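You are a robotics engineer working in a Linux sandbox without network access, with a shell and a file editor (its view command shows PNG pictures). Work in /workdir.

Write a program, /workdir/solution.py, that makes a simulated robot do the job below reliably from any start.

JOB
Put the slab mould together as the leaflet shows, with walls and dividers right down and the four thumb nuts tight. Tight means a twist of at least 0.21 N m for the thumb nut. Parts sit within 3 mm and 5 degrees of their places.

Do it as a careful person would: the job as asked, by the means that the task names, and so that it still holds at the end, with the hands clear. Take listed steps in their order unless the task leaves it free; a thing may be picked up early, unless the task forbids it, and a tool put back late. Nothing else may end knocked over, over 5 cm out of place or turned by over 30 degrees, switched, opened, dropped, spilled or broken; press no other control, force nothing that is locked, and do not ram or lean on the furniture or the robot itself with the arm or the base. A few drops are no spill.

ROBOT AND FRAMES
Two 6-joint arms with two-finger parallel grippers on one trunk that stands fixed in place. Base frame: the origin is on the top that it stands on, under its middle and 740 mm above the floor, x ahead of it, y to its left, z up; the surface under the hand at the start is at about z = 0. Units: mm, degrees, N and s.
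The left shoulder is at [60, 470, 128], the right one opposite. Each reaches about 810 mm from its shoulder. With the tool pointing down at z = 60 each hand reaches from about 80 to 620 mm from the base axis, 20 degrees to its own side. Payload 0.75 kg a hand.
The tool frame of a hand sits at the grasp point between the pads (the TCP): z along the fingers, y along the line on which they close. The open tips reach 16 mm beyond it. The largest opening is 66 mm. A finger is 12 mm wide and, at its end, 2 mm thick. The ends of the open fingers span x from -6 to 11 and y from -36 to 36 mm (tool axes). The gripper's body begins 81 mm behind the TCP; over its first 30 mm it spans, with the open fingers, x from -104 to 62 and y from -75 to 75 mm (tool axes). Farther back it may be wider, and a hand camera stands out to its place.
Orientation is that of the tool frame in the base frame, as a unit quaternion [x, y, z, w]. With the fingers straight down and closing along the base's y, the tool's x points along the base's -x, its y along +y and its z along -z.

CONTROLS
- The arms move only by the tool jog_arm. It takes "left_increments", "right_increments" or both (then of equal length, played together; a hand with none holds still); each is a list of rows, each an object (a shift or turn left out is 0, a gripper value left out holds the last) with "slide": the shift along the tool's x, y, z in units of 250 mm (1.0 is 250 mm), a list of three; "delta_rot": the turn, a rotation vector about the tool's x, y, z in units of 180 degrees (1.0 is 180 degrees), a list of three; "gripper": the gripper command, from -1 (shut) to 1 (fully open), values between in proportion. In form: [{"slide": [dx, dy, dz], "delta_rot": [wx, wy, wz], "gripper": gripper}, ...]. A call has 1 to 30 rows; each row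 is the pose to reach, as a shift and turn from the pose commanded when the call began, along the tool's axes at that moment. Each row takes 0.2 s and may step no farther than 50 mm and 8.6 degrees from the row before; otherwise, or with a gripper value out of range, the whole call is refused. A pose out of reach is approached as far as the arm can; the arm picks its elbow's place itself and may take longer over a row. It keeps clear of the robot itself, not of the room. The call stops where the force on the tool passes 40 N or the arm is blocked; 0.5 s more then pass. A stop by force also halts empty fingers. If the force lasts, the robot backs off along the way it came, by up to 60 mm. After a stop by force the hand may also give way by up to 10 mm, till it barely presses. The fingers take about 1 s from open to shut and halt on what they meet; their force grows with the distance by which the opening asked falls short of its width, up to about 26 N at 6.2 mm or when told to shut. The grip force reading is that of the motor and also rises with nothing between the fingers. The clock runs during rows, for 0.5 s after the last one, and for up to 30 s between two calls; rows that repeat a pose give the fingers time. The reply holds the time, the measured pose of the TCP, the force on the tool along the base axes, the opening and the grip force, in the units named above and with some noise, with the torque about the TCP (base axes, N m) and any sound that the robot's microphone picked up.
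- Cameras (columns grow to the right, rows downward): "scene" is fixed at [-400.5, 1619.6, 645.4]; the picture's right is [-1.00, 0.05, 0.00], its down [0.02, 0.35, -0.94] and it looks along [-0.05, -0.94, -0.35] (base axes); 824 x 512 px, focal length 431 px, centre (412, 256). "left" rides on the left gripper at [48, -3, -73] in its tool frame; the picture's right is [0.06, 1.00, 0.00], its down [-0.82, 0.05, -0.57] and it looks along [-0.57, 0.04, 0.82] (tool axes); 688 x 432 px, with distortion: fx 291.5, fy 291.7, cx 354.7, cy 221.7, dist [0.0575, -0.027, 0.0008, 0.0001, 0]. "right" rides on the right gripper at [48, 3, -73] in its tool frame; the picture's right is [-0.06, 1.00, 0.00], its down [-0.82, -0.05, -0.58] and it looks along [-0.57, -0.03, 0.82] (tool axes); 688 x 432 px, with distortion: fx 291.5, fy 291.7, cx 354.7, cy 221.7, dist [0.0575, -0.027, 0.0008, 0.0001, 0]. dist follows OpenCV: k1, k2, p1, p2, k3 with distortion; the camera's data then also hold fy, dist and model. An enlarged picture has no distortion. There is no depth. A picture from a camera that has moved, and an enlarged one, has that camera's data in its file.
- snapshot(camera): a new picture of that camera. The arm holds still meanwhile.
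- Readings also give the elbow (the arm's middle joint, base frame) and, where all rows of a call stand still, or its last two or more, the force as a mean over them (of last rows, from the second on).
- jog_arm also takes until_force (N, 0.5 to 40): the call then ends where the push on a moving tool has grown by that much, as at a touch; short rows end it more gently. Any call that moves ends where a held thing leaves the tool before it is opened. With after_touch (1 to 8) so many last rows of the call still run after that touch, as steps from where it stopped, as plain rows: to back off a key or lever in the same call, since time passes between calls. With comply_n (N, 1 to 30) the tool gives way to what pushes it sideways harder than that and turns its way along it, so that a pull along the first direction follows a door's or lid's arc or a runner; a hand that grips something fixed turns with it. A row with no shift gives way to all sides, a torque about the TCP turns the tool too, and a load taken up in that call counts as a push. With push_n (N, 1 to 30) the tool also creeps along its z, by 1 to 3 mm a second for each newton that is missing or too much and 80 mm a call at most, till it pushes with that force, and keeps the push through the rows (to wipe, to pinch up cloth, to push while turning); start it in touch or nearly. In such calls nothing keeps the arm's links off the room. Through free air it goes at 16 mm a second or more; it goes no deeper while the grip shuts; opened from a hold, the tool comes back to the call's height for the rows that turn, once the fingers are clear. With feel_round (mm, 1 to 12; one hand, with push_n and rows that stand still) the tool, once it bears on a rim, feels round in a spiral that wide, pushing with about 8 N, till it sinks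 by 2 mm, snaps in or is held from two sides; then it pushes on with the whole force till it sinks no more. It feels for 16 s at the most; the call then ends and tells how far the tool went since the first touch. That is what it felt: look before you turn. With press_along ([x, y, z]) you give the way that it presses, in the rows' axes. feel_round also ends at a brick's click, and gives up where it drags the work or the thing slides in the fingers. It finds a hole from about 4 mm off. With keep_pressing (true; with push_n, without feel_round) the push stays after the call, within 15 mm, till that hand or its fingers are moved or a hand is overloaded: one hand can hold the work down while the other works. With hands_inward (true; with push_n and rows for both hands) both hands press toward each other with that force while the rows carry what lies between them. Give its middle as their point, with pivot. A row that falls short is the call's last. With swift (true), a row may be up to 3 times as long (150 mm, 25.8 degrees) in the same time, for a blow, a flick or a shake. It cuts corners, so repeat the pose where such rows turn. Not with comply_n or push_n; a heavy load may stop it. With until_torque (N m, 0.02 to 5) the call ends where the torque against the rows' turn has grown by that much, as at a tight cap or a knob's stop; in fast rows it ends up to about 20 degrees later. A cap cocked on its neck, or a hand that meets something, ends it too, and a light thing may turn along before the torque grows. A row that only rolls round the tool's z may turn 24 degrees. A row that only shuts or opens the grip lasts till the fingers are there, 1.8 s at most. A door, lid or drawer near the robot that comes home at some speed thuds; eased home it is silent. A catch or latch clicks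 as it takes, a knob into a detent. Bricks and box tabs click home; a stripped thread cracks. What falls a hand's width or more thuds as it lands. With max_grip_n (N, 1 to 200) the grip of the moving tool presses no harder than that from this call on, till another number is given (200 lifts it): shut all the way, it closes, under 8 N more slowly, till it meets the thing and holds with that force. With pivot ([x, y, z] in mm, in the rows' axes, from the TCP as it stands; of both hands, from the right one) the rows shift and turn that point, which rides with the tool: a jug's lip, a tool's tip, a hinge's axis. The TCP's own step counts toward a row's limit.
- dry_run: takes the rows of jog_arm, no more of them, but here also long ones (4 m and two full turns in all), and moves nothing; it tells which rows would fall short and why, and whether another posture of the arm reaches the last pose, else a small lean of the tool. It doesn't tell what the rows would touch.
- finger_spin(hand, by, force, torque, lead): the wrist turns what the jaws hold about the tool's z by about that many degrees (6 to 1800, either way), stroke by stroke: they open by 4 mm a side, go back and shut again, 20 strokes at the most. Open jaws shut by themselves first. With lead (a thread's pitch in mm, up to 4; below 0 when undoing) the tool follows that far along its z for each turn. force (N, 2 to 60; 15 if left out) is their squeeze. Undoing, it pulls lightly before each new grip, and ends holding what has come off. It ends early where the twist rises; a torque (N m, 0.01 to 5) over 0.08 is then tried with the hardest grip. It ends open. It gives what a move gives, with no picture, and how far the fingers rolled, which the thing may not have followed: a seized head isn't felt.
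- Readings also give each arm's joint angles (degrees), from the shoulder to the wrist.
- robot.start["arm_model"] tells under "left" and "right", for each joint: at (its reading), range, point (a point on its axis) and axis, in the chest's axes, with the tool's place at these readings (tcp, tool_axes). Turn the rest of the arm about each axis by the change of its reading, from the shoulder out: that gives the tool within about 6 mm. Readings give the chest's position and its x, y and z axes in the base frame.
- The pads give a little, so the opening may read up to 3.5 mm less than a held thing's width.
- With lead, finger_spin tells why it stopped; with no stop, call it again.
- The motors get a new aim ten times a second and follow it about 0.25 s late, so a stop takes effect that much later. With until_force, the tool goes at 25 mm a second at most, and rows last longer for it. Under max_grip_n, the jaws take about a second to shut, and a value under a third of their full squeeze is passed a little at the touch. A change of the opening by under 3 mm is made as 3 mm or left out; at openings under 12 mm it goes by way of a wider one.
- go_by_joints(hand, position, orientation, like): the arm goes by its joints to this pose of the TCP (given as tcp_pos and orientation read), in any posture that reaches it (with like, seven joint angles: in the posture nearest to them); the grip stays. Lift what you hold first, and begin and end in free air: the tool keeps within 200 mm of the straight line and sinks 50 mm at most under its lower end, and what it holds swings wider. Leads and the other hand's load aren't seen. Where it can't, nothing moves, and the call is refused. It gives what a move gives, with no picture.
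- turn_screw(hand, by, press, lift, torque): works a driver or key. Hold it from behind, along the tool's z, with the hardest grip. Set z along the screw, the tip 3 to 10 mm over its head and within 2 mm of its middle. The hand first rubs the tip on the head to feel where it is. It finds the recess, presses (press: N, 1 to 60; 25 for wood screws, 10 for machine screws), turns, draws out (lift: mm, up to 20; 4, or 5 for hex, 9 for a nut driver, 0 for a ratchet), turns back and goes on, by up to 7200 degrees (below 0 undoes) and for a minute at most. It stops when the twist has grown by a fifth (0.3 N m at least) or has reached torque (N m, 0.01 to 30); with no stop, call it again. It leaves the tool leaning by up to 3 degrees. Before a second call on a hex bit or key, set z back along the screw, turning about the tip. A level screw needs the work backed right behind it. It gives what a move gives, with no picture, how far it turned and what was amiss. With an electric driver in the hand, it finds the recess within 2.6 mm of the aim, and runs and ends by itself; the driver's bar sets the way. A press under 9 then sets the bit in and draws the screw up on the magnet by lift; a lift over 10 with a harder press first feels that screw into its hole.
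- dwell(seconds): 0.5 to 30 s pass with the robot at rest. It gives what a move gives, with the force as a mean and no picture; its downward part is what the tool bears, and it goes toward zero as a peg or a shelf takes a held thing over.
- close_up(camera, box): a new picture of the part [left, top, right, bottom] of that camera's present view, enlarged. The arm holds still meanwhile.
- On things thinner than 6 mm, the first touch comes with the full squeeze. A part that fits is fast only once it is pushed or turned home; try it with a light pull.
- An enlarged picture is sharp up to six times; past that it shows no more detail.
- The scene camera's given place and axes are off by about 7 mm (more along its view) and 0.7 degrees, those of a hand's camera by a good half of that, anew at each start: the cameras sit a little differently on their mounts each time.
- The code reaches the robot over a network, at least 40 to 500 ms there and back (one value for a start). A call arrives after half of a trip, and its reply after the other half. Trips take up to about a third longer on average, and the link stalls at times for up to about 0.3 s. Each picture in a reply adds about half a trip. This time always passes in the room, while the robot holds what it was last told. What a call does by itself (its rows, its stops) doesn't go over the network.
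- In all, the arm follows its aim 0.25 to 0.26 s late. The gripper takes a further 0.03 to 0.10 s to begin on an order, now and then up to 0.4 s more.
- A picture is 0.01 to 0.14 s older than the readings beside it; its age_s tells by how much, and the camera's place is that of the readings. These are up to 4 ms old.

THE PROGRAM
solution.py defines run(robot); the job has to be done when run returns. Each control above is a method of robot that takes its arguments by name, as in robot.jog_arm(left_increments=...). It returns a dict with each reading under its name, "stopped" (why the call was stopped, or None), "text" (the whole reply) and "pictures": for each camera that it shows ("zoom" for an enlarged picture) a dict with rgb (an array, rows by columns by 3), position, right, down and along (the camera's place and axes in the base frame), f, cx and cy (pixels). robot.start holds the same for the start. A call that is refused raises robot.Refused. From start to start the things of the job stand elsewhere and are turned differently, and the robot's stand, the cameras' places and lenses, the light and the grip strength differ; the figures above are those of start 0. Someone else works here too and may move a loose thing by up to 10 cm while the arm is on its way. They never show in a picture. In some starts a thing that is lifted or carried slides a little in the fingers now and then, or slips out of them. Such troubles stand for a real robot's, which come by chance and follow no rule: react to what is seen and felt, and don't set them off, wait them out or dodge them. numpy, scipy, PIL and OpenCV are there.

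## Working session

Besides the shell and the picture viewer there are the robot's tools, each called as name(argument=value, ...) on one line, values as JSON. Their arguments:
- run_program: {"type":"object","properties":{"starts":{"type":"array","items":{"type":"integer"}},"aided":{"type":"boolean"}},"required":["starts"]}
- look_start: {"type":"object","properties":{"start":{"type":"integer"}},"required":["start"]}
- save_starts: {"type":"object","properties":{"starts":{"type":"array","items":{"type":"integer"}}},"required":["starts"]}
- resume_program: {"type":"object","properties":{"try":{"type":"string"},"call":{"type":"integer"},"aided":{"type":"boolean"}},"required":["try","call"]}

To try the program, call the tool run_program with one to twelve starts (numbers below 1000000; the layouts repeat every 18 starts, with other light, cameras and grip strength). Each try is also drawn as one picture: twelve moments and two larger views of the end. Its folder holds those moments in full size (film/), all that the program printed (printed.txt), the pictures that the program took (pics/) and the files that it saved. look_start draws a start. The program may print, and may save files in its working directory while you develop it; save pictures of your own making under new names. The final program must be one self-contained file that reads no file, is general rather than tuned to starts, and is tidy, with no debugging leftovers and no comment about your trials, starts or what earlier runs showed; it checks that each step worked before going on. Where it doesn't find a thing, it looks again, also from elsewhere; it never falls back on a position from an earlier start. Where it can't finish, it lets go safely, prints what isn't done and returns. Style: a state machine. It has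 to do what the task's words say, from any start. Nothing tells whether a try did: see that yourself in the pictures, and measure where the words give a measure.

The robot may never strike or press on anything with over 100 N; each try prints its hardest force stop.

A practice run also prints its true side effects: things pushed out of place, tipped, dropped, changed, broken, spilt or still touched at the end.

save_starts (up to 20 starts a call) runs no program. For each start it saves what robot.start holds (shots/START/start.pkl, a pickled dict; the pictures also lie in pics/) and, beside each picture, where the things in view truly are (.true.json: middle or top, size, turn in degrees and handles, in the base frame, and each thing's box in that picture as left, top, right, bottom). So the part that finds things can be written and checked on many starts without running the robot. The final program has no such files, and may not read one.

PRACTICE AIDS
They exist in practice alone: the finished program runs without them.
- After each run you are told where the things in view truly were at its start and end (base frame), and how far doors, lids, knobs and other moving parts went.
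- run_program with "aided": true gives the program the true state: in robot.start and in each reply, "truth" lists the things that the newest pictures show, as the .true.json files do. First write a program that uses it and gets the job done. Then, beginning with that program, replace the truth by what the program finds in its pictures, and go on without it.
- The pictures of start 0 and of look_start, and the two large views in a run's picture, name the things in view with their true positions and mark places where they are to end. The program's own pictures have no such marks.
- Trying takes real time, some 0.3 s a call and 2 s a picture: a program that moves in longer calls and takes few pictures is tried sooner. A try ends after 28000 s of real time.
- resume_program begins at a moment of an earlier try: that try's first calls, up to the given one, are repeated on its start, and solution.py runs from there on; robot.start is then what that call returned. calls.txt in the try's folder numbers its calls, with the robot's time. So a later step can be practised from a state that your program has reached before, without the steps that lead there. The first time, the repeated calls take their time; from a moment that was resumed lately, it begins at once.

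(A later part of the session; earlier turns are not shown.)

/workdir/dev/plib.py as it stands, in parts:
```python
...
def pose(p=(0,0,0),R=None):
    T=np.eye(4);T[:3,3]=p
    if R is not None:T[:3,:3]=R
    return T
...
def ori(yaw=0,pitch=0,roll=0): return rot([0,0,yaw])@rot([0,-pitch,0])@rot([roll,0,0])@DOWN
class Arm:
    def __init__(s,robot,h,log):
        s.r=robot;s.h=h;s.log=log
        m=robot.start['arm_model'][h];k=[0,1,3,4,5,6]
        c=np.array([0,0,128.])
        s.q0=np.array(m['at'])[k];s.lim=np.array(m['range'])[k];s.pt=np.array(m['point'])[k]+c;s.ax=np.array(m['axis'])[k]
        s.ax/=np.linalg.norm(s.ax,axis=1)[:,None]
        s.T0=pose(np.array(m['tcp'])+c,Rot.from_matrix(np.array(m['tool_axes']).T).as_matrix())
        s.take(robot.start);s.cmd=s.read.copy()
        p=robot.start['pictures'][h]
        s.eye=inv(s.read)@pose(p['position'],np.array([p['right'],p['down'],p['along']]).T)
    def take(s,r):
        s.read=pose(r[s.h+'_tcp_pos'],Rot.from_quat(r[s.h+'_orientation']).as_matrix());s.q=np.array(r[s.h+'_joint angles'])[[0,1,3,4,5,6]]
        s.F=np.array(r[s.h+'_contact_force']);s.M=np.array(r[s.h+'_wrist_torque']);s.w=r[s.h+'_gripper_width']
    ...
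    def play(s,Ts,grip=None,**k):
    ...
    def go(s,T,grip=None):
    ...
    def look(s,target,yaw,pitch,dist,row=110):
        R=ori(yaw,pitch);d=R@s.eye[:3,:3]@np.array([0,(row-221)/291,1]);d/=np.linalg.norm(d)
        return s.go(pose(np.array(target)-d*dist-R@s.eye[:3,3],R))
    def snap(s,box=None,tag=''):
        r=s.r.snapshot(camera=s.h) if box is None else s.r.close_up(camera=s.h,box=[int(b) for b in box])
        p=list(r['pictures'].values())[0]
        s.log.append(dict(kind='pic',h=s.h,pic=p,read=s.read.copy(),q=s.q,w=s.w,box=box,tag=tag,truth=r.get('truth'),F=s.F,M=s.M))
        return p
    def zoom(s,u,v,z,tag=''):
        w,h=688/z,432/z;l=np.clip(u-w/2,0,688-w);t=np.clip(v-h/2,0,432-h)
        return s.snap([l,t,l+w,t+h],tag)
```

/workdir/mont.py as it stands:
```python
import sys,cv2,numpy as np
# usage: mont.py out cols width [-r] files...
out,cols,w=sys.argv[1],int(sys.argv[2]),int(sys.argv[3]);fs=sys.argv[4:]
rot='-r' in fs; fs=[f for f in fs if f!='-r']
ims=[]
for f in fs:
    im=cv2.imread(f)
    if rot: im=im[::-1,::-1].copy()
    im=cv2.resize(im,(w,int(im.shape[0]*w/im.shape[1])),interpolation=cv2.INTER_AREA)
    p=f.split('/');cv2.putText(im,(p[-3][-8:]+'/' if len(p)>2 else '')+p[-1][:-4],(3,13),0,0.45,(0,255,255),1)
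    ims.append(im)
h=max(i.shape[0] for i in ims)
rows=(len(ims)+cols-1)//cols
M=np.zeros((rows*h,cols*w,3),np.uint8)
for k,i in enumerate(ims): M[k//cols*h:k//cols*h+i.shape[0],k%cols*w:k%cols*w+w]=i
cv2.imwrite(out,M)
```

View /workdir/v/a.png

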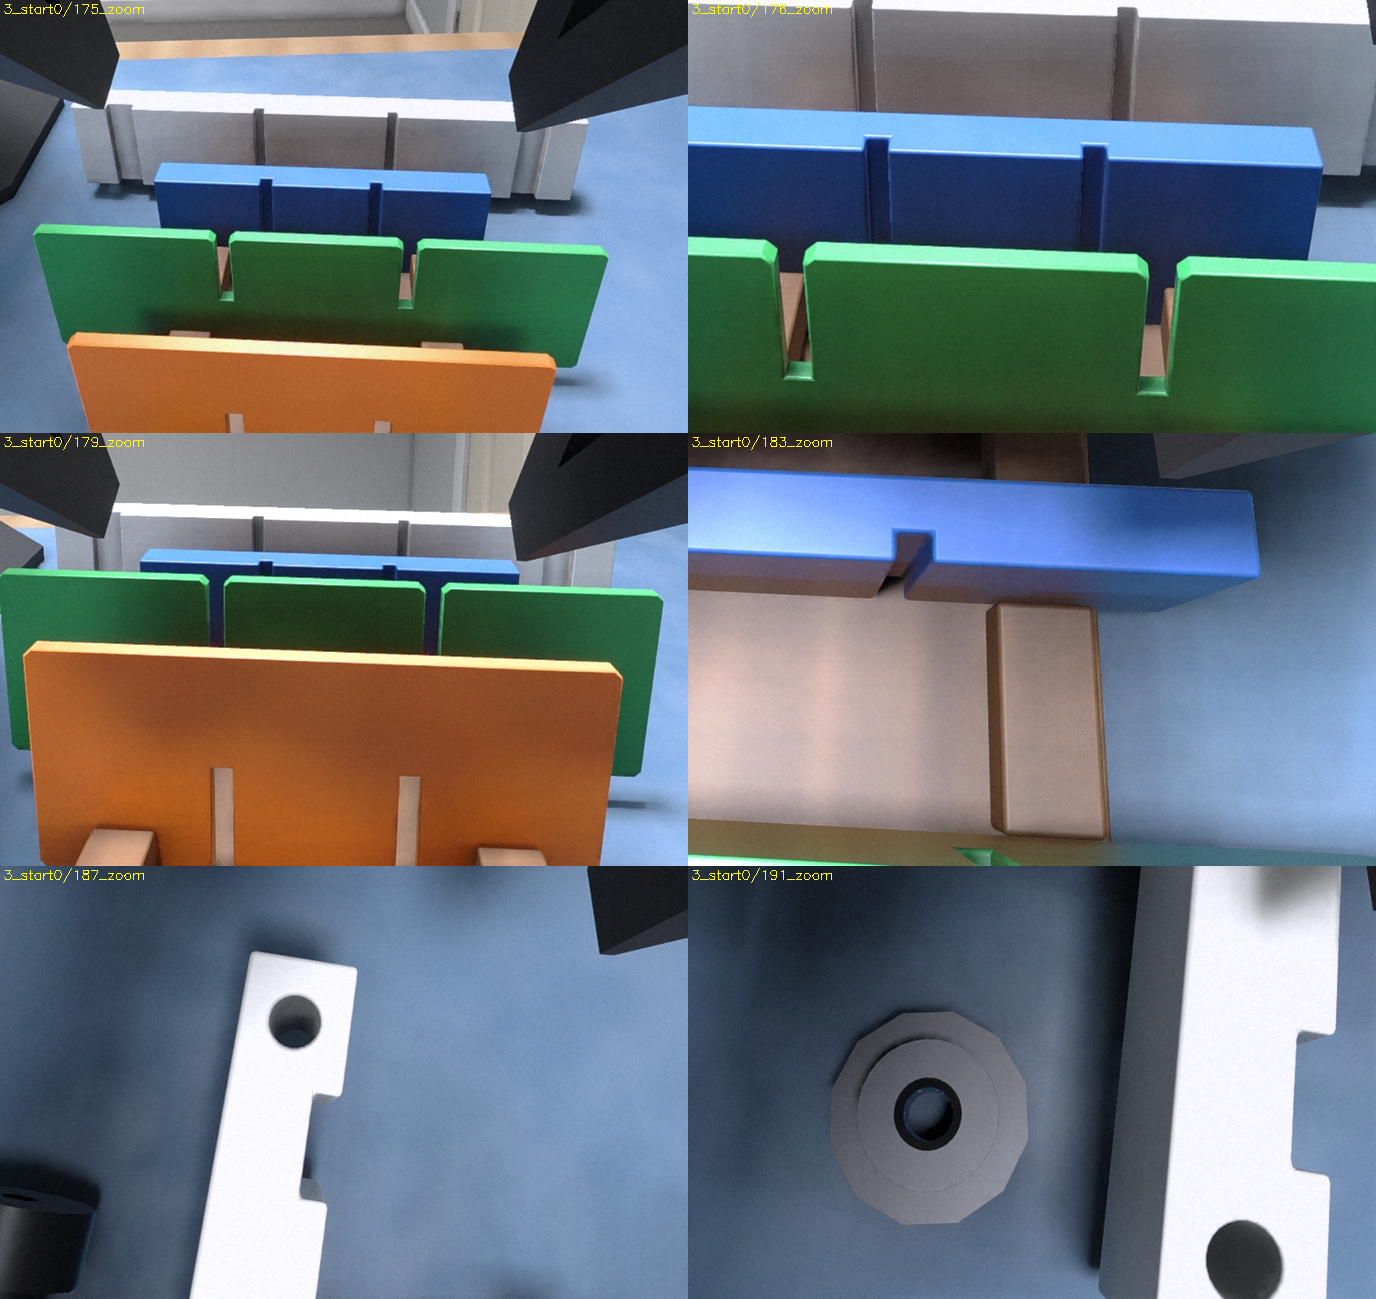

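View /workdir/v/b.png

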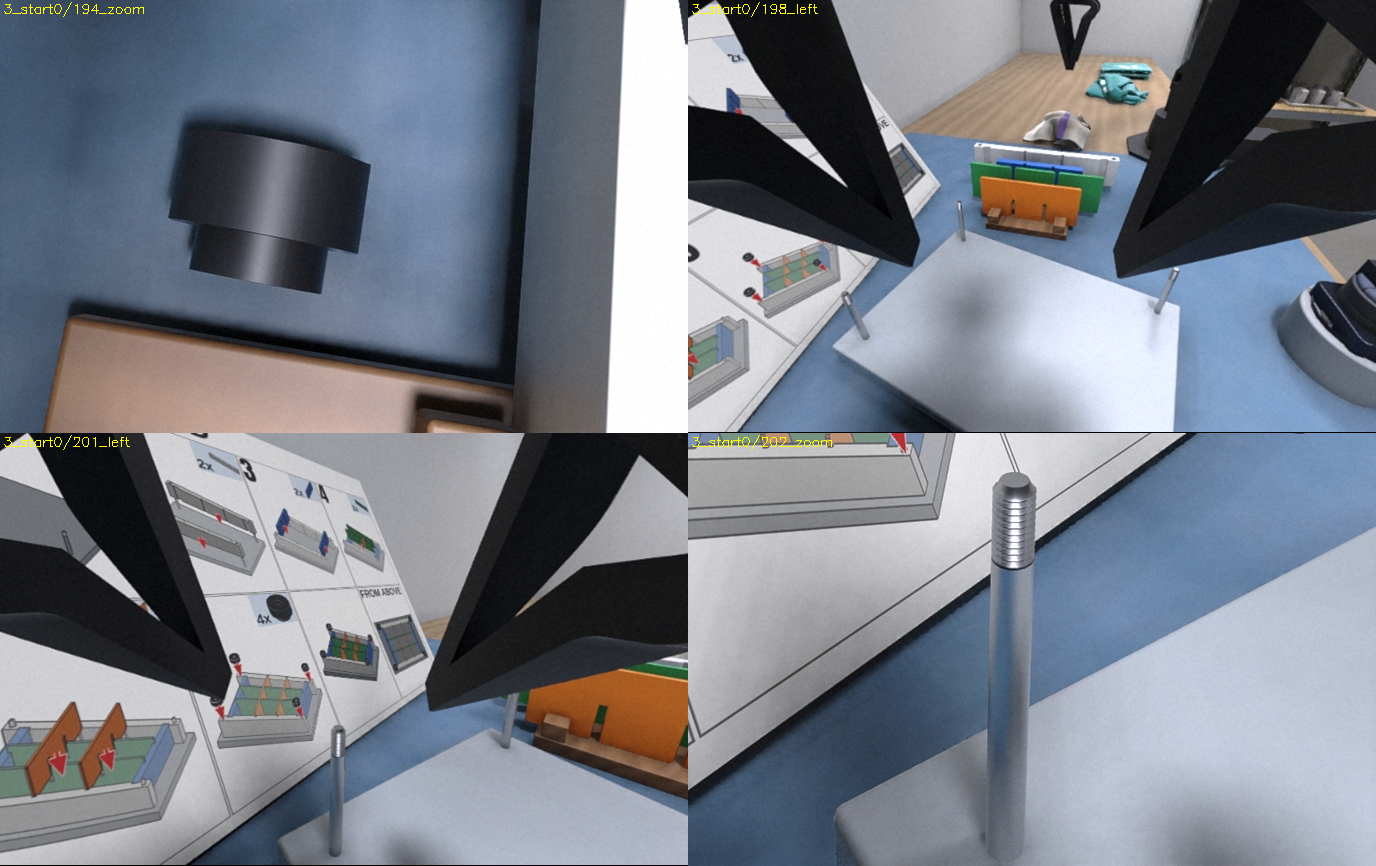

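```bash
cd /workdir; cat > solution.py <<'E'
import sys; sys.path.insert(0,'/workdir/dev')
from plib import *
def run(robot):
    log=[];t0=time.time();print('begin',t0)
    L=Arm(robot,'left',log);R=Arm(robot,'right',log)
    tr=robot.start['truth']
    base=np.array([o for o in tr if o['name']=='mould base'][0]['centre']);base[2]=16
    for A,B,sg in((L,R,1),(R,L,-1)):
        B.go(pose([300,-sg*330,230],ori(0,0)))
        st=np.array([o for o in tr if o['name']=='plate stand' and o['centre'][1]*sg>0][0]['centre']);st[2]=40
        for yaw,pitch,d in((0,-20,290),(60,-10,260),(110,15,280),(-50,-10,270)):
            if A.look(st,sg*yaw,pitch,d):A.snap(tag='stand')
        for yaw,pitch,d in((-60,0,300),(-90,15,330),(-30,10,280),(-65,30,300),(-65,-5,240),(-110,5,280)):
            if A.look(base+[0,sg*20,0],sg*yaw,pitch,d,row=130):A.snap(tag='base')
        A.go(pose(base+[-15,sg*30,105],ori(-sg*60,-15)))
        for g in(1,-0.1,-0.5,-0.88):
            A.play([A.cmd]*3,grip=g);A.snap(tag='finger')
            if g==1:A.zoom(344,190,2.2,tag='fingerzoom')
        A.go(pose([300,sg*330,230],ori(0,0)),grip=1)
    print('real',time.time()-t0,[l for l in log if 't' in l][-1]['t'])
    pickle.dump(dict(start=robot.start,log=log),open('log.pkl','wb'))
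E
```

```text
(no output)
```

run_program(starts=[2,5,6,15], aided=true)

```text
start 2: the program ran to its end; ended at 79 s after 64 calls; force stops 0; side effects: none; picture: runs/004_start2/film.png
truly, at the start (base frame, mm): mould base middle [248.0, -26.0, 41.0], turned -173.0 degrees; side wall middle [278.0, 330.0, 37.0], turned 169.0 degrees; end wall middle [269.0, 280.0, 37.0], turned 169.0 degrees; long divider middle [261.0, 237.0, 43.0], turned 169.0 degrees; short divider middle [253.0, 198.0, 43.0], turned 169.0 degrees; side wall middle [283.0, -325.0, 37.0], turned 0.0 degrees; end wall middle [283.0, -274.0, 37.0], turned 0.0 degrees; long divider middle [283.0, -230.0, 43.0], turned 0.0 degrees; short divider middle [283.0, -190.0, 43.0], turned 0.0 degrees; thumb nut middle [249.0, -379.0, 21.0], turned 90.0 degrees; thumb nut middle [322.0, 377.0, 21.0], turned 79.0 degrees; thumb nut middle [330.0, -378.0, 21.0], turned 67.0 degrees; plate stand middle [283.0, -281.0, 13.0], turned -90.0 degrees; slab mould leaflet middle [542.0, -32.0, 133.0], turned -89.0 degrees; plate stand middle [270.0, 287.0, 13.0], turned -101.0 degrees
truly, at the end (base frame, mm): mould base middle [248.0, -26.0, 41.0], turned -173.0 degrees; side wall middle [278.0, 330.0, 37.0], turned 169.0 degrees; end wall middle [269.0, 280.0, 37.0], turned 169.0 degrees; long divider middle [261.0, 237.0, 43.0], turned 169.0 degrees; short divider middle [253.0, 198.0, 43.0], turned 169.0 degrees; side wall middle [283.0, -325.0, 37.0], turned 0.0 degrees; end wall middle [283.0, -274.0, 37.0], turned 0.0 degrees; long divider middle [283.0, -230.0, 43.0], turned 0.0 degrees; short divider middle [283.0, -190.0, 43.0], turned 0.0 degrees; thumb nut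 middle [249.0, -379.0, 21.0], turned 90.0 degrees; thumb nut middle [330.0, -378.0, 21.0], turned 67.0 degrees; plate stand middle [270.0, 287.0, 13.0], turned -101.0 degrees; plate stand middle [283.0, -281.0, 13.0], turned -90.0 degrees; face cloth middle [261.0, -557.0, 20.0], its own corners [[280.0, -484.0, 5.0], [205.0, -546.0, 3.0], [239.0, -701.0, 3.0], [357.0, -496.0, 5.0]], 35% lying open; slab mould leaflet middle [542.0, -32.0, 133.0], turned -89.0 degrees
begin 1798477639.2626507
real 78.92443013191223 78.5

start 5: the program ran to its end; ended at 72 s after 64 calls; force stops 0; side effects: none; picture: runs/004_start5/film.png
truly, at the start (base frame, mm): mould base middle [295.0, 24.0, 41.0], turned 149.0 degrees; side wall middle [348.0, 358.0, 37.0], turned 177.0 degrees; end wall middle [345.0, 307.0, 37.0], turned 177.0 degrees; long divider middle [343.0, 263.0, 43.0], turned 177.0 degrees; short divider middle [341.0, 223.0, 43.0], turned 177.0 degrees; side wall middle [330.0, -309.0, 37.0], turned -3.0 degrees; end wall middle [332.0, -258.0, 37.0], turned -3.0 degrees; long divider middle [334.0, -214.0, 43.0], turned -3.0 degrees; short divider middle [336.0, -174.0, 43.0], turned -3.0 degrees; thumb nut middle [332.0, 445.0, 14.0], turned -4.0 degrees; thumb nut middle [316.0, -363.0, 21.0], turned 158.0 degrees; thumb nut middle [385.0, 410.0, 21.0], turned 87.0 degrees; plate stand middle [346.0, 314.0, 13.0], turned -93.0 degrees; plate stand middle [332.0, -265.0, 13.0], turned -93.0 degrees; slab mould leaflet middle [578.0, 102.0, 133.0], turned -90.0 degrees
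truly, at the end (base frame, mm): mould base middle [295.0, 24.0, 41.0], turned 149.0 degrees; side wall middle [348.0, 358.0, 37.0], turned 177.0 degrees; end wall middle [345.0, 307.0, 37.0], turned 177.0 degrees; long divider middle [343.0, 263.0, 43.0], turned 177.0 degrees; short divider middle [341.0, 223.0, 43.0], turned 177.0 degrees; side wall middle [330.0, -309.0, 37.0], turned -3.0 degrees; end wall middle [332.0, -258.0, 37.0], turned -3.0 degrees; long divider middle [334.0, -214.0, 43.0], turned -3.0 degrees; short divider middle [336.0, -174.0, 43.0], turned -3.0 degrees; thumb nut middle [332.0, 445.0, 14.0], turned -4.0 degrees; thumb nut middle [316.0, -363.0, 21.0], turned 158.0 degrees; thumb nut middle [385.0, 410.0, 21.0], turned 87.0 degrees; thumb nut middle [425.0, -372.0, 9.0], turned 87.0 degrees; plate stand middle [346.0, 314.0, 13.0], turned -93.0 degrees; plate stand middle [332.0, -265.0, 13.0], turned -93.0 degrees; face cloth middle [311.0, -557.0, 20.0], its own corners [[330.0, -484.0, 5.0], [255.0, -546.0, 3.0], [289.0, -701.0, 3.0], [407.0, -496.0, 5.0]], 35% lying open
begin 1798477639.3864079
real 72.8792371749878 71.8

start 6: the program ran to its end; ended at 79 s after 64 calls; force stops 0; side effects: none; picture: runs/004_start6/film.png
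truly, at the start (base frame, mm): mould base middle [275.0, 30.0, 41.0], turned -166.0 degrees; side wall middle [336.0, 358.0, 37.0], turned 165.0 degrees; end wall middle [323.0, 308.0, 37.0], turned 165.0 degrees; long divider middle [312.0, 266.0, 43.0], turned 165.0 degrees; short divider middle [302.0, 227.0, 43.0], turned 165.0 degrees; side wall middle [328.0, -318.0, 37.0], turned -6.0 degrees; end wall middle [334.0, -268.0, 37.0], turned -6.0 degrees; long divider middle [339.0, -224.0, 43.0], turned -6.0 degrees; short divider middle [343.0, -184.0, 43.0], turned -6.0 degrees; thumb nut middle [317.0, 419.0, 21.0], turned 75.0 degrees; thumb nut middle [287.0, -435.0, 9.0], turned 144.0 degrees; thumb nut middle [374.0, 437.0, 14.0], turned 164.0 degrees; thumb nut middle [356.0, -376.0, 21.0], turned 84.0 degrees; plate stand middle [333.0, -275.0, 13.0], turned -96.0 degrees; slab mould leaflet middle [587.0, 3.0, 133.0], turned -88.0 degrees; plate stand middle [325.0, 315.0, 13.0], turned -105.0 degrees
truly, at the end (base frame, mm): mould base middle [275.0, 30.0, 41.0], turned -166.0 degrees; side wall middle [336.0, 358.0, 37.0], turned 165.0 degrees; long divider middle [312.0, 266.0, 43.0], turned 165.0 degrees; short divider middle [302.0, 227.0, 43.0], turned 165.0 degrees; side wall middle [328.0, -318.0, 37.0], turned -6.0 degrees; end wall middle [334.0, -268.0, 37.0], turned -6.0 degrees; long divider middle [339.0, -224.0, 43.0], turned -6.0 degrees; short divider middle [343.0, -184.0, 43.0], turned -6.0 degrees; thumb nut middle [287.0, -435.0, 9.0], turned 144.0 degrees; thumb nut middle [356.0, -376.0, 21.0], turned 84.0 degrees; plate stand middle [325.0, 315.0, 13.0], turned -105.0 degrees; plate stand middle [333.0, -275.0, 13.0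], turned -96.0 degrees; face cloth middle [311.0, -557.0, 20.0], its own corners [[330.0, -484.0, 5.0], [255.0, -546.0, 3.0], [289.0, -701.0, 3.0], [407.0, -496.0, 5.0]], 35% lying open
begin 1798477639.266567
real 78.03216361999512 79.3

start 15: the program ran to its end; ended at 73 s after 64 calls; force stops 0; side effects: none; picture: runs/004_start15/film.png
truly, at the start (base frame, mm): mould base middle [254.0, 18.0, 41.0], turned -100.0 degrees; side wall middle [335.0, 357.0, 37.0], turned 179.0 degrees; end wall middle [334.0, 306.0, 37.0], turned 179.0 degrees; long divider middle [333.0, 262.0, 43.0], turned 179.0 degrees; short divider middle [332.0, 222.0, 43.0], turned 179.0 degrees; side wall middle [330.0, -312.0, 37.0], turned 0.0 degrees; end wall middle [330.0, -261.0, 37.0], turned 0.0 degrees; long divider middle [330.0, -217.0, 43.0], turned 0.0 degrees; short divider middle [330.0, -177.0, 43.0], turned 0.0 degrees; thumb nut middle [294.0, 438.0, 14.0], turned 20.0 degrees; thumb nut middle [370.0, 410.0, 21.0], turned 89.0 degrees; thumb nut middle [403.0, -403.0, 14.0], turned -99.0 degrees; plate stand middle [330.0, -268.0, 13.0], turned -90.0 degrees; plate stand middle [334.0, 313.0, 13.0], turned -91.0 degrees; slab mould leaflet middle [575.0, 69.0, 133.0], turned -92.0 degrees
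truly, at the end (base frame, mm): mould base middle [254.0, 18.0, 41.0], turned -100.0 degrees; side wall middle [335.0, 357.0, 37.0], turned 179.0 degrees; end wall middle [334.0, 306.0, 37.0], turned 179.0 degrees; long divider middle [333.0, 262.0, 43.0], turned 179.0 degrees; short divider middle [332.0, 222.0, 43.0], turned 179.0 degrees; side wall middle [330.0, -312.0, 37.0], turned 0.0 degrees; end wall middle [330.0, -261.0, 37.0], turned 0.0 degrees; long divider middle [330.0, -217.0, 43.0], turned 0.0 degrees; short divider middle [330.0, -177.0, 43.0], turned 0.0 degrees; thumb nut middle [294.0, 438.0, 14.0], turned 20.0 degrees; thumb nut middle [258.0, -351.0, 11.0], turned -75.0 degrees; thumb nut middle [370.0, 410.0, 21.0], turned 89.0 degrees; thumb nut middle [403.0, -403.0, 14.0], turned -99.0 degrees; plate stand middle [334.0, 313.0, 13.0], turned -91.0 degrees; plate stand middle [330.0, -268.0, 13.0], turned -90.0 degrees; face cloth middle [311.0, -557.0, 20.0], its own corners [[330.0, -484.0, 5.0], [255.0, -546.0, 3.0], [289.0, -701.0, 3.0], [407.0, -496.0, 5.0]], 35% lying open
begin 1798477639.3639867
real 71.9100079536438 72.7
```

```bash
cd /workdir; python3 mont.py v/a.png 4 400 -r $(ls runs/004_start6/pics/*.png | tail -n 15) runs/004_start5/pics/000_left.png
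```

```text
(no output)
```

View /workdir/v/a.png

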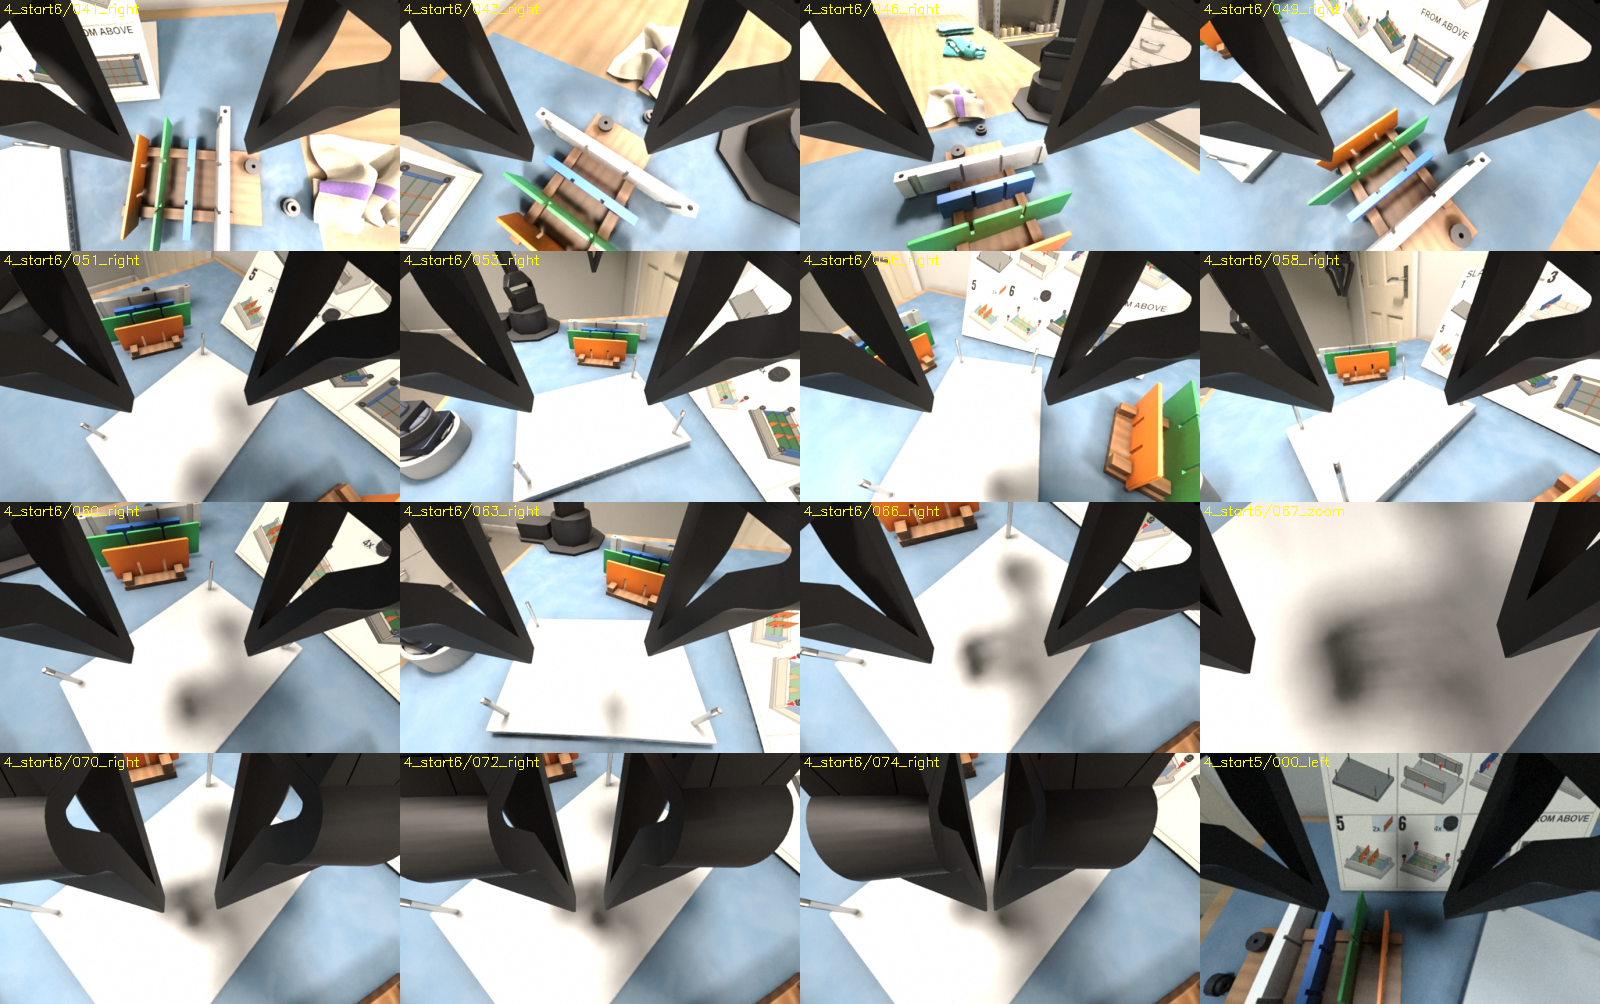

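```bash
cd /workdir; mkdir -p src; cat > src/a_head.py <<'E'
"""Puts the slab mould together: side walls, end walls, long dividers, short dividers, nuts.

Every part is located by fitting its outline to the hand cameras' pictures. While one hand
sets a part in, the other one watches and tells how far the part is from its place.
Lengths are in mm, angles in degrees; a pose is a 4 x 4 matrix.
"""
import itertools

import cv2
import numpy as np

cv2.setNumThreads(1)

# ---------------------------------------------------------------------------- poses

X, Y, Z = np.eye(3)
DEG = np.pi / 180
inv = np.linalg.inv
norm = np.linalg.norm


def unit(v):
    v = np.asarray(v, float)
    return v / np.maximum(norm(v, axis=-1, keepdims=True), 1e-12)


def rot(vector):
    """The rotation matrix of a rotation vector."""
    return cv2.Rodrigues(np.asarray(vector, float) * DEG)[0]


def rotvec(matrix):
    """The rotation vector of a rotation matrix or a pose."""
    r = matrix[:3, :3]
    if np.trace(r) > 2.9999:
        return np.array([r[2, 1] - r[1, 2], r[0, 2] - r[2, 0], r[1, 0] - r[0, 1]]) / 2 / DEG
    return cv2.Rodrigues(np.ascontiguousarray(r))[0].ravel() / DEG


def quat_matrix(quaternion):
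    x, y, z, w = unit(quaternion)
    return rot(unit([x, y, z]) * 2 * np.arctan2(norm([x, y, z]), w) / DEG)


def pose(position=(0, 0, 0), rotation=None):
    result = np.eye(4)
    result[:3, 3] = position
    if rotation is not None:
        result[:3, :3] = rotation
    return result


def apply(frame, points):
    return np.asarray(points, float) @ frame[:3, :3].T + frame[:3, 3]


def nudged(frame, step):
    """The pose shifted by step[:3] and turned about its own origin by step[3:] (base axes)."""
    return pose(frame[:3, 3] + step[:3], rot(step[3:]) @ frame[:3, :3])


def difference(frame, origin):
    """The step that nudges origin onto frame."""
    return np.r_[frame[:3, 3] - origin[:3, 3], rotvec(frame[:3, :3] @ origin[:3, :3].T)]


def raised(frame, height):
    return pose(Z * height) @ frame


def at_height(frame, height):
    return raised(frame, height - frame[2, 3])


def heading(vector):
    return np.arctan2(vector[1], vector[0]) / DEG


def wrap(angle, period=360):
    return (angle + period / 2) % period - period / 2


def angle_between(a, b):
    return np.arccos(np.clip(unit(a) @ unit(b), -1, 1)) / DEG


def flat_pose(x, y, z, yaw):
    return pose((x, y, z), rot(Z * yaw))


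def hand_axes(yaw, pitch=0.0):
    """Fingers down and the camera facing along yaw; pitch swings the fingers that way."""
    return rot(Z * yaw) @ rot(-Y * pitch) @ np.diag([-1.0, 1.0, -1.0])
E
cat > src/b_shapes.py <<'E'


# ---------------------------------------------------------------------------- the parts

class Shape:
    """Points along the edges of a solid, and boxes that tell what the solid hides."""

    def __init__(self, name, size, bevel=0.0):
        self.name, self.size, self.bevel = name, np.array(size, float), bevel
        self.rows = np.zeros((0, 16))
        self.boxes = np.zeros((0, 2, 3))

    def _add(self, points, tangents, faces, widths, radius):
        count = len(points)
        columns = [points, tangents, *faces, widths, [radius], np.arange(count)[:, None] - count // 2]
        rows = np.hstack([np.broadcast_to(c, (count, np.shape(c)[-1])) for c in columns])
        self.rows = np.vstack([self.rows, rows])

    def edge(self, a, b, faces, widths, radius=None):
        """A straight edge between two faces, given by their normals and widths."""
        a, b = np.array(a, float), np.array(b, float)
        half = max(int(norm(b - a) / 2 - 1.2), 0)
        points = (a + b) / 2 + np.arange(-half, half + 1)[:, None] * unit(b - a)
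        if radius is None:
            radius = self.bevel
            points = points - radius * (faces[0] + faces[1]) / (1 + faces[0] @ faces[1])
        self._add(points, unit(b - a), faces, widths, radius)

    def rod(self, x, y, low, high, radius):
        """The two flanks of an upright cylinder."""
        for a, b in ((low, high), (high, low)):
            self.edge((x, y, a), (x, y, b), (0 * Z, 0 * Z), (99, 99), radius)

    def rim(self, centre, radius, face, widths, hole=False):
        """A circular edge of a level face."""
        angles = np.linspace(0, 2 * np.pi, int(2 * np.pi * radius), endpoint=False)
        out = np.c_[np.cos(angles), np.sin(angles), 0 * angles]
        self._add(centre + radius * out, np.cross(Z, out), (face, -out if hole else out), widths, 0)

    def prism(self, outline, axes, low, high):
        """An anticlockwise outline in the first two axes, drawn out along the third."""
        corners = np.array(outline, float) @ np.array(axes[:2])
        along, depth = axes[2], high - low
        sides = np.roll(corners, -1, 0) - corners
        normals, lengths = unit(np.cross(sides, along)), norm(sides, axis=1)
        for i, corner in enumerate(corners):
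            for level, face in ((low, -along), (high, along)):
                start = corner + level * along
                self.edge(start, start + sides[i], (normals[i], face), (depth, abs(normals[i]) @ self.size))
            if np.cross(sides[i - 1], sides[i]) @ along > 0:
                self.edge(corner + low * along, corner + high * along,
                          (normals[i - 1], normals[i]), (lengths[i - 1], lengths[i]))

    def box(self, low, high):
        self.boxes = np.vstack([self.boxes, np.sort([low, high], axis=0)[None]])


def notched_plate(name, size, notches, depth, facing, chamfer=0.0):
    """A plate with notches (middle, width) cut into its side that faces along `facing`."""
    shape = Shape(name, size, bevel=0.5)
    axes = (X, facing, np.cross(X, facing))
    a, b, c = (abs(axis) @ shape.size / 2 for axis in axes)
    cuts = [a] + [m + s * w / 2 for m, w in sorted(notches, reverse=True) for s in (1, -1)] + [-a]
    outline = [(-a, chamfer - b), (chamfer - a, -b), (a - chamfer, -b), (a, chamfer - b)]
    for right, left in zip(cuts[::2], cuts[1::2]):
        outline += [(right, b - depth)] * (right < a)
        outline += [(right, b - chamfer), (right - chamfer, b), (left + chamfer, b), (left, b - chamfer)]
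        outline += [(left, b - depth)] * (left > -a)
        shape.box(np.dot((left, -b, -c), axes), np.dot((right, b, c), axes))
    shape.box(np.dot((-a, -b, -c), axes), np.dot((a, b - depth, c), axes))
    shape.prism(list(dict.fromkeys(outline)), axes, -c, c)
    return shape


FLOOR, WALL_TOP, STUD_TOP = 16.0, 66.0, 82.0
STUDS = [np.array([x, y, STUD_TOP]) for x in (-120, 120) for y in (-75, 75)]


def base_shape():
    shape = Shape("base", (280, 190, FLOOR), bevel=1.5)
    shape.prism([(-140, -95), (140, -95), (140, 95), (-140, 95)], (X, Y, Z), 0, FLOOR)
    shape.box((-140, -95, 0), (140, 95, FLOOR))
    for x, y, top in STUDS:
        shape.rod(x, y, FLOOR, top - 2, 3.0)
        shape.rim((x, y, top), 2.0, Z, (4, 2))
        shape.box((x - 2, y - 2, FLOOR), (x + 2, y + 2, top - 1))
    return shape


BASE = base_shape()
SIDE_WALL = notched_plate("side wall", (256, 16, 50), [(-103, 14), (-33, 6), (33, 6), (103, 14)], 5, Y)
END_WALL = notched_plate("end wall", (142, 12, 50), [(-23, 6), (23, 6)], 5, Y)
LONG_DIVIDER = notched_plate("long divider", (202, 4, 62), [(-33, 6), (33, 6)], 31, Z, chamfer=2)
SHORT_DIVIDER = notched_plate("short divider", (142, 4, 62), [(-23, 6), (23, 6)], 31, -Z, chamfer=2)
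PLATES = (SIDE_WALL, END_WALL, LONG_DIVIDER, SHORT_DIVIDER)


class Body:
    """Shapes that move as one: parts holds each shape with its pose in the body's frame."""

    def __init__(self, frame, *shapes):
        self.pose = frame
        self.parts = [(shape, np.eye(4)) for shape in shapes]
E
cat > src/c_vision.py <<'E'


# ---------------------------------------------------------------------------- pictures

class View:
    """A picture with its lens and the pose of its camera."""

    def __init__(self, picture, frame):
        self.pose = frame
        self.image = cv2.GaussianBlur(np.asarray(picture["rgb"], np.float32), (0, 0), 0.6)
        self.size = np.array(self.image.shape[1::-1])
        self.focal = np.array([picture["f"], picture.get("fy", picture["f"])], float)
        self.centre = np.array([picture["cx"], picture["cy"]], float) - 0.5
        self.lens = np.array(picture.get("dist", np.zeros(5)), float)
        self.blind = np.zeros(self.image.shape[:2], np.uint8)

    def project(self, points):
        local = (np.atleast_2d(points) - self.pose[:3, 3]) @ self.pose[:3, :3]
        x, y = (local[:, :2] / np.maximum(local[:, 2:], 1.0)).T
        k1, k2, p1, p2, k3 = self.lens
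        r2 = np.minimum(x * x + y * y, 2.5)
        gain = 1 + r2 * (k1 + r2 * (k2 + r2 * k3)) + 2 * (p1 * y + p2 * x) * (r2 < 2.5)
        return np.c_[x * gain + p2 * r2, y * gain + p1 * r2] * self.focal + self.centre

    def rays(self, pixels):
        plain = ((np.atleast_2d(pixels) - self.centre) / self.focal)[:, None]
        plain = cv2.undistortPoints(plain, np.eye(3), self.lens)[:, 0]
        return unit(np.c_[plain, np.ones(len(plain))] @ self.pose[:3, :3].T)

    def on_level(self, pixels, height):
        rays = self.rays(pixels)
        return self.pose[:3, 3] + rays * (height - self.pose[2, 3]) / np.minimum(rays[:, 2:], -1e-3)

    def shows(self, pixels, margin=3):
        inside = np.all((pixels >= margin) & (pixels < self.size - margin), axis=1)
        u, v = np.clip(pixels, 0, self.size - 1).astype(int).T
        return inside & (self.blind[v, u] == 0)

    def colours(self, pixels):
        return cv2.remap(self.image, pixels.astype(np.float32), None, cv2.INTER_LINEAR,
                         borderMode=cv2.BORDER_REPLICATE)


def hidden(points, eye, bodies):
    """Which points have one of the bodies between them and the eye."""
    result = np.zeros(len(points), bool)
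    for body in bodies:
        for shape, place in body.parts:
            back = inv(body.pose @ place)
            start = apply(back, points)
            way = apply(back, eye) - start + 1e-9
            inset = 0.15 + 0.45 * shape.bevel
            boxes = shape.boxes + np.array([[inset], [-inset]])
            enter, leave = 0.0, 1.0
            for k in range(3):
                a, b = ((boxes[:, side, k, None] - start[:, k]) / way[:, k] for side in (0, 1))
                enter, leave = np.maximum(enter, np.minimum(a, b)), np.minimum(leave, np.maximum(a, b))
            result |= (enter < leave).any(axis=0)
    return result


def contour(view, shape, frame, spacing):
    """Points on the edges of a shape that face the camera, with tangents and spread in pixels."""
    rows = shape.rows
    sight = apply(inv(frame), view.pose[:3, 3]) - rows[:, :3]
    distance = norm(sight, axis=1)
    sight /= distance[:, None]
    scale = view.focal[0] / distance
    across = np.sqrt(np.maximum(1 - np.sum(sight * rows[:, 3:6], axis=1) ** 2, 1e-4))
    stride = 2 ** np.round(np.log2(np.maximum(spacing / (scale * across), 1)))
    facing = np.c_[np.sum(sight * rows[:, 6:9], axis=1), np.sum(sight * rows[:, 9:12], axis=1)]
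    keep = (rows[:, 15] % stride == 0) & (facing.max(axis=1) >= 0) & (across > 0.2)
    keep &= (facing.min(axis=1) <= 0) | (np.sum(rows[:, 6:9] * rows[:, 9:12], axis=1) < 0.5)
    rows, sight, facing, scale = rows[keep], sight[keep], facing[keep], (scale / across)[keep]
    ridge = unit(rows[:, 6:9] + rows[:, 9:12])
    out = unit(np.cross(rows[:, 3:6], sight))
    out[np.sum(out * ridge, axis=1) < 0] *= -1
    crease = facing.min(axis=1) > 0
    out[crease] = ridge[crease]
    slimmest = np.where(facing > 0, facing * rows[:, 12:14], 99).min(axis=1) * scale
    spread = 0.5 + np.where(slimmest < 3.5, 0.5 * slimmest, 0) + crease * (0.2 + 0.4 * rows[:, 14] * scale)
    return apply(frame, rows[:, :3] + out * rows[:, 14:15]), rows[:, 3:6] @ frame[:3, :3].T, spread


class Trace:
    """The visible edges of a body in a view, and the picture's contrast to both sides of them."""

    def __init__(self, view, body, scene, reach, spacing):
        self.view, self.body, self.reach = view, body, reach
        found = [contour(view, shape, body.pose @ place, spacing) for shape, place in body.parts]
        points, tangents, spread = (np.concatenate(column) for column in zip(*found))
        pixels = view.project(points)
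        keep = np.flatnonzero(view.shows(pixels))
        keep = keep[~hidden(points[keep], view.pose[:3, 3], scene)]
        self.points, self.pixels, self.spread, self.count = points[keep], pixels[keep], spread[keep], len(keep)
        if not self.count:
            return
        slopes = np.stack([view.project(self.points + 0.01 * axis) - self.pixels for axis in (X, Y, Z)], 2) * 100
        along = unit(np.einsum("nij,nj->ni", slopes, tangents[keep]))
        self.normals = along[:, ::-1] * (1, -1)
        self.pull = np.einsum("ni,nij->nj", self.normals, slopes)
        line = self.pixels[:, None] + np.arange(-reach - 1, reach + 2)[:, None] * self.normals[:, None]
        strips = [view.colours(line + s * along[:, None]) for s in (-1.5, 0, 1.5)]
        profile = sum(strips) / 3
        across = norm(profile[:, 2:] - profile[:, :-2], axis=2) / 2
        slant = norm(strips[2] - strips[0], axis=2)[:, 1:-1] / 3
        self.contrast = across
        self.strength = np.maximum(across - 1.5 * slant, 0) / np.sqrt(profile[:, 1:-1].mean(axis=2) / 128 + 0.1)

    def jacobian(self, things):
        """How far each point moves across its edge when these bodies or views are nudged."""
        blocks = []
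        for thing in things:
            sign = (thing is self.body) - (thing is self.view)
            blocks.append(sign * np.c_[self.pull, np.cross(self.points - thing.pose[:3, 3], self.pull) * DEG])
        return np.hstack(blocks)

    def peaks(self):
        """Per point and step across the edge: where exactly a contrast peaks, and its worth (0 to 1)."""
        before, here, after = self.contrast[:, :-2], self.contrast[:, 1:-1], self.contrast[:, 2:]
        shift = np.clip((before - after) / np.minimum(2 * (before - 2 * here + after), -1e-6), -0.5, 0.5)
        strength = self.strength[:, 1:-1]
        worth = strength ** 2 / (strength ** 2 + 25) * ((here >= before) & (here > after) & (strength > 2))
        return np.arange(1 - self.reach, self.reach) + shift, worth

    def support(self):
        """The share of the points that have an edge of the picture right beside them."""
        if not self.count:
            return 0.0
        offsets, worth = self.peaks()
        return float(np.mean(((abs(offsets) < 0.6 + self.spread[:, None]) & (worth > 0.25)).any(axis=1)))


def spread_of(frame, shift, turn, about=None):
    """Covariance of a pose that may be shifted, and turned about a point, by these deviations."""
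    lever = np.eye(6)
    if about is not None:
        lever[:3, 3:] = np.cross(np.eye(3), frame[:3, 3] - about).T * DEG
    return lever @ np.diag(np.r_[shift * np.ones(3), turn * np.ones(3)] ** 2 + 1e-6) @ lever.T


class Fit:
    """Moves the free bodies and views ({thing: covariance}) till the edges match the pictures."""

    def __init__(self, views, bodies, free, blockers=()):
        self.views, self.bodies, self.scene = views, bodies, [*bodies, *blockers]
        self.things = list(free)
        self.expected = [thing.pose.copy() for thing in self.things]
        self.prior = np.zeros((6 * len(free), 6 * len(free)))
        for i, covariance in enumerate(free.values()):
            self.prior[6 * i:6 * i + 6, 6 * i:6 * i + 6] = covariance
        self.covariance = self.prior

    def _traces(self, reach, spacing):
        traces = [Trace(view, body, self.scene, reach, spacing) for view in self.views for body in self.bodies
                  if view in self.things or body in self.things]
        return [trace for trace in traces if trace.count]

    def _strayed(self):
        return np.concatenate([difference(t.pose, e) for t, e in zip(self.things, self.expected)])

    def _nudge(self, step):
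        for thing, part in zip(self.things, step.reshape(-1, 6)):
            thing.pose = nudged(thing.pose, part)

    def search(self, reach, count=400):
        """Looks for the best match within reach (pixels) with a swarm of guesses that cools down."""
        reach = int(reach)
        traces = self._traces(reach, 10)
        if not traces:
            return self
        random = np.random.default_rng(reach)
        slopes = np.vstack([trace.jacobian(self.things) for trace in traces])
        worth = np.vstack([trace.peaks()[1] for trace in traces]).astype(np.float32)
        stiffness, strayed = inv(self.prior), self._strayed()
        leverage = np.sum(slopes @ inv(slopes.T @ slopes / 25 + stiffness) * slopes, axis=1) ** 0.5 + 1e-9
        chosen = random.choice(len(slopes), min(len(slopes), 400), replace=False, p=leverage / leverage.sum())
        slopes, worth = slopes[chosen], np.pad(worth[chosen], ((0, 0), (1, 1)))
        steps = np.arange(worth.shape[1])
        first = np.arange(len(slopes)) * len(steps)

        def scatter(pixels):
            shape = np.linalg.cholesky(inv(slopes.T @ slopes / len(slopes) / pixels ** 2 + stiffness))
            return random.normal(size=(count, len(shape))) @ shape.T

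        guesses = scatter(reach / 3)
        guesses[0] = 0
        for blur in np.geomspace(max(reach / 6, 1.5), 1.2, 5):
            table = worth.copy()
            for k in range(1, int(2 * blur) + 1):
                faded = worth * np.float32(np.exp(-0.5 * (k / blur) ** 2))
                np.maximum(table[:, k:], faded[:, :-k], out=table[:, k:])
                np.maximum(table[:, :-k], faded[:, k:], out=table[:, :-k])
            for _ in range(4):
                columns = np.clip(guesses @ slopes.T + reach + 0.5, 0, steps[-1]).astype(int)
                away = guesses + strayed
                score = 80 * table.take(first + columns).mean(axis=1) - 0.5 * np.sum(away @ stiffness * away, axis=1)
                best = guesses[np.argsort(-score)[:count // 10]]
                guesses = np.tile(best, (10, 1)) + scatter(blur / 2) * random.uniform(0.3, 1.3, (count, 1))
                guesses[:len(best)] = best
        self._nudge(best[0])
        return self

    def refine(self, gates=(3.0, 1.5, 1.0)):
        """Least squares on the nearest edges, with a gate (pixels) that narrows."""
        stiffness = inv(self.prior)
        for gate in gates:
            traces = self._traces(int(2 * gate + 3), 6)
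            if not traces:
                break
            slopes = np.vstack([trace.jacobian(self.things) for trace in traces])
            offsets, worth = (np.vstack(column) for column in zip(*[trace.peaks() for trace in traces]))
            contrast = np.vstack([trace.contrast[:, 1:-1] for trace in traces])
            spread = np.concatenate([trace.spread for trace in traces])
            step, strayed, each = np.zeros(len(stiffness)), self._strayed(), np.arange(len(slopes))
            for _ in range(4):
                miss = (offsets - (slopes @ step)[:, None]) / (gate + spread[:, None] - 0.5)
                match = worth * np.exp(-0.5 * miss ** 2)
                pick = (match * np.sqrt(contrast)).argmax(axis=1)
                weighted = slopes.T * (match[each, pick] / (2 * spread) ** 2)
                self.covariance = inv(weighted @ slopes + stiffness)
                step = self.covariance @ (weighted @ offsets[each, pick] - stiffness @ strayed)
            self._nudge(step)
        return self

    def run(self, reach):
        if reach > 16:
            self.search(reach)
        return self.search(min(reach, max(reach / 3, 12))).refine()

    def support(self, body, least=15):
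        """The share of the body's visible edges that the pictures confirm."""
        traces = [Trace(view, body, self.scene, 4, 6) for view in self.views]
        return sum(t.support() * t.count for t in traces) / max(sum(t.count for t in traces), least)
E
cat > dev/dv.py <<'E'
import os
os.environ['OPENBLAS_NUM_THREADS']='1'
import glob,pickle,time,sys
for _f in sorted(glob.glob('/workdir/src/*.py')): exec(compile(open(_f).read(),_f,'exec'))
np.set_printoptions(suppress=True,linewidth=200,precision=2)
def campose(p):
    U,_,V=np.linalg.svd(np.array([p['right'],p['down'],p['along']]).T);return pose(p['position'],U@V)
def draw(view,bodies,scene=None,scale=1,flip=True):
    im=np.clip(view.image[...,::-1],0,255).astype(np.uint8).copy()
    im[view.blind>0]=im[view.blind>0]//2+np.array([50,0,50],np.uint8)
    im=cv2.resize(im,None,fx=scale,fy=scale,interpolation=cv2.INTER_CUBIC)
    for b in bodies:
        t=Trace(view,b,scene or bodies,4,5)
        if not t.count: continue
        o,w=t.peaks();ok=((abs(o)<0.6+t.spread[:,None])&(w>0.25)).any(1)
        for p,k in zip(t.pixels,ok): cv2.circle(im,tuple(((p+.5)*scale*16-8).astype(int)),14,(0,255,255) if k else (0,0,255),-1,cv2.LINE_AA,4)
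    return im[::-1,::-1].copy() if flip else im
def sheet(ims,out,cols=2,w=None,labels=None):
    if w: ims=[cv2.resize(i,(w,int(i.shape[0]*w/i.shape[1])),interpolation=cv2.INTER_AREA) for i in ims]
    h=max(i.shape[0] for i in ims);w=max(i.shape[1] for i in ims)
    M=np.zeros(((len(ims)+cols-1)//cols*h,cols*w,3),np.uint8)
    for k,i in enumerate(ims):
        i=i.copy()
        if labels: cv2.putText(i,str(labels[k]),(3,14),0,0.5,(0,255,0),1)
        M[k//cols*h:k//cols*h+i.shape[0],k%cols*w:k%cols*w+i.shape[1]]=i
    cv2.imwrite(out,M)
SH={s.name:s for s in PLATES}
def truth_bodies(tr):
    out={}
    for o in tr:
        c=o['centre']
        if o['name']=='mould base': out['base']=Body(flat_pose(c[0],c[1],0,o['yaw']),BASE)
    for sg,h in((1,'left'),(-1,'right')):
        ps=[o for o in tr if o['name'] in SH and o['centre'][1]*sg>0]
        if not ps: continue
        a=[o for o in ps if o['name']=='side wall'][0]
        b=Body(flat_pose(*a['centre'][:2],0,a['yaw']))
        b.parts=[(s,pose((0,y,12+s.size[2]/2))) for s,y in zip(PLATES,(0,51,95,135))];out[h]=b
    return out
E
cat > dev/an2.py <<'E'
exec(open('/workdir/dev/dv.py').read())
import json
log=[l for l in pickle.load(open('runs/003_start0/log.pkl','rb')) if l['kind']=='pic']
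B=truth_bodies(json.load(open('shots/0/pics/000_scene.true.json'))['things'])
ims=[];lab=[];poses=[]
for i,l in enumerate(log):
    v=View(l['pic'],campose(l['pic']));c0=v.pose.copy()
    bodies=list(B.values());t=time.time()
    if l['box'] is None:
        f=Fit([v],bodies,{v:spread_of(v.pose,6,3)}).run(40).run(16);last=v.pose
    else:
        v.pose=last.copy();f=Fit([v],bodies,{v:spread_of(v.pose,1,.5)}).run(10)
    print(i,l['box'] is None,difference(v.pose,c0),[round(f.support(b),2) for b in bodies],round(time.time()-t,2))
    ims.append(draw(v,bodies));lab.append(i);poses.append(v.pose)
pickle.dump(poses,open('dev/p003.pkl','wb'))
k=[0,2,7,10,17,18];sheet([ims[i] for i in k],'v/a.png',2,labels=k)
E
python3 dev/an2.py
```

```text
Traceback (most recent call last):
  File "/workdir/dev/an2.py", line 1, in <module>
    exec(open('/workdir/dev/dv.py').read())
    ~~~~^^^^^^^^^^^^^^^^^^^^^^^^^^^^^^^^^^^
  File "<string>", line 4, in <module>
  File "/workdir/src/b_shapes.py", line 91, in <module>
    SIDE_WALL = notched_plate("side wall", (256, 16, 50), [(-103, 14), (-33, 6), (33, 6), (103, 14)], 5, Y)
  File "/workdir/src/b_shapes.py", line 66, in notched_plate
    outline += [(right, b - depth)] * (right < a)
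               ~~~~~~~~~~~~~~~~~~~~~^~~~~~~~~~~~~
TypeError: can't multiply sequence by non-int of type 'numpy.bool'
```

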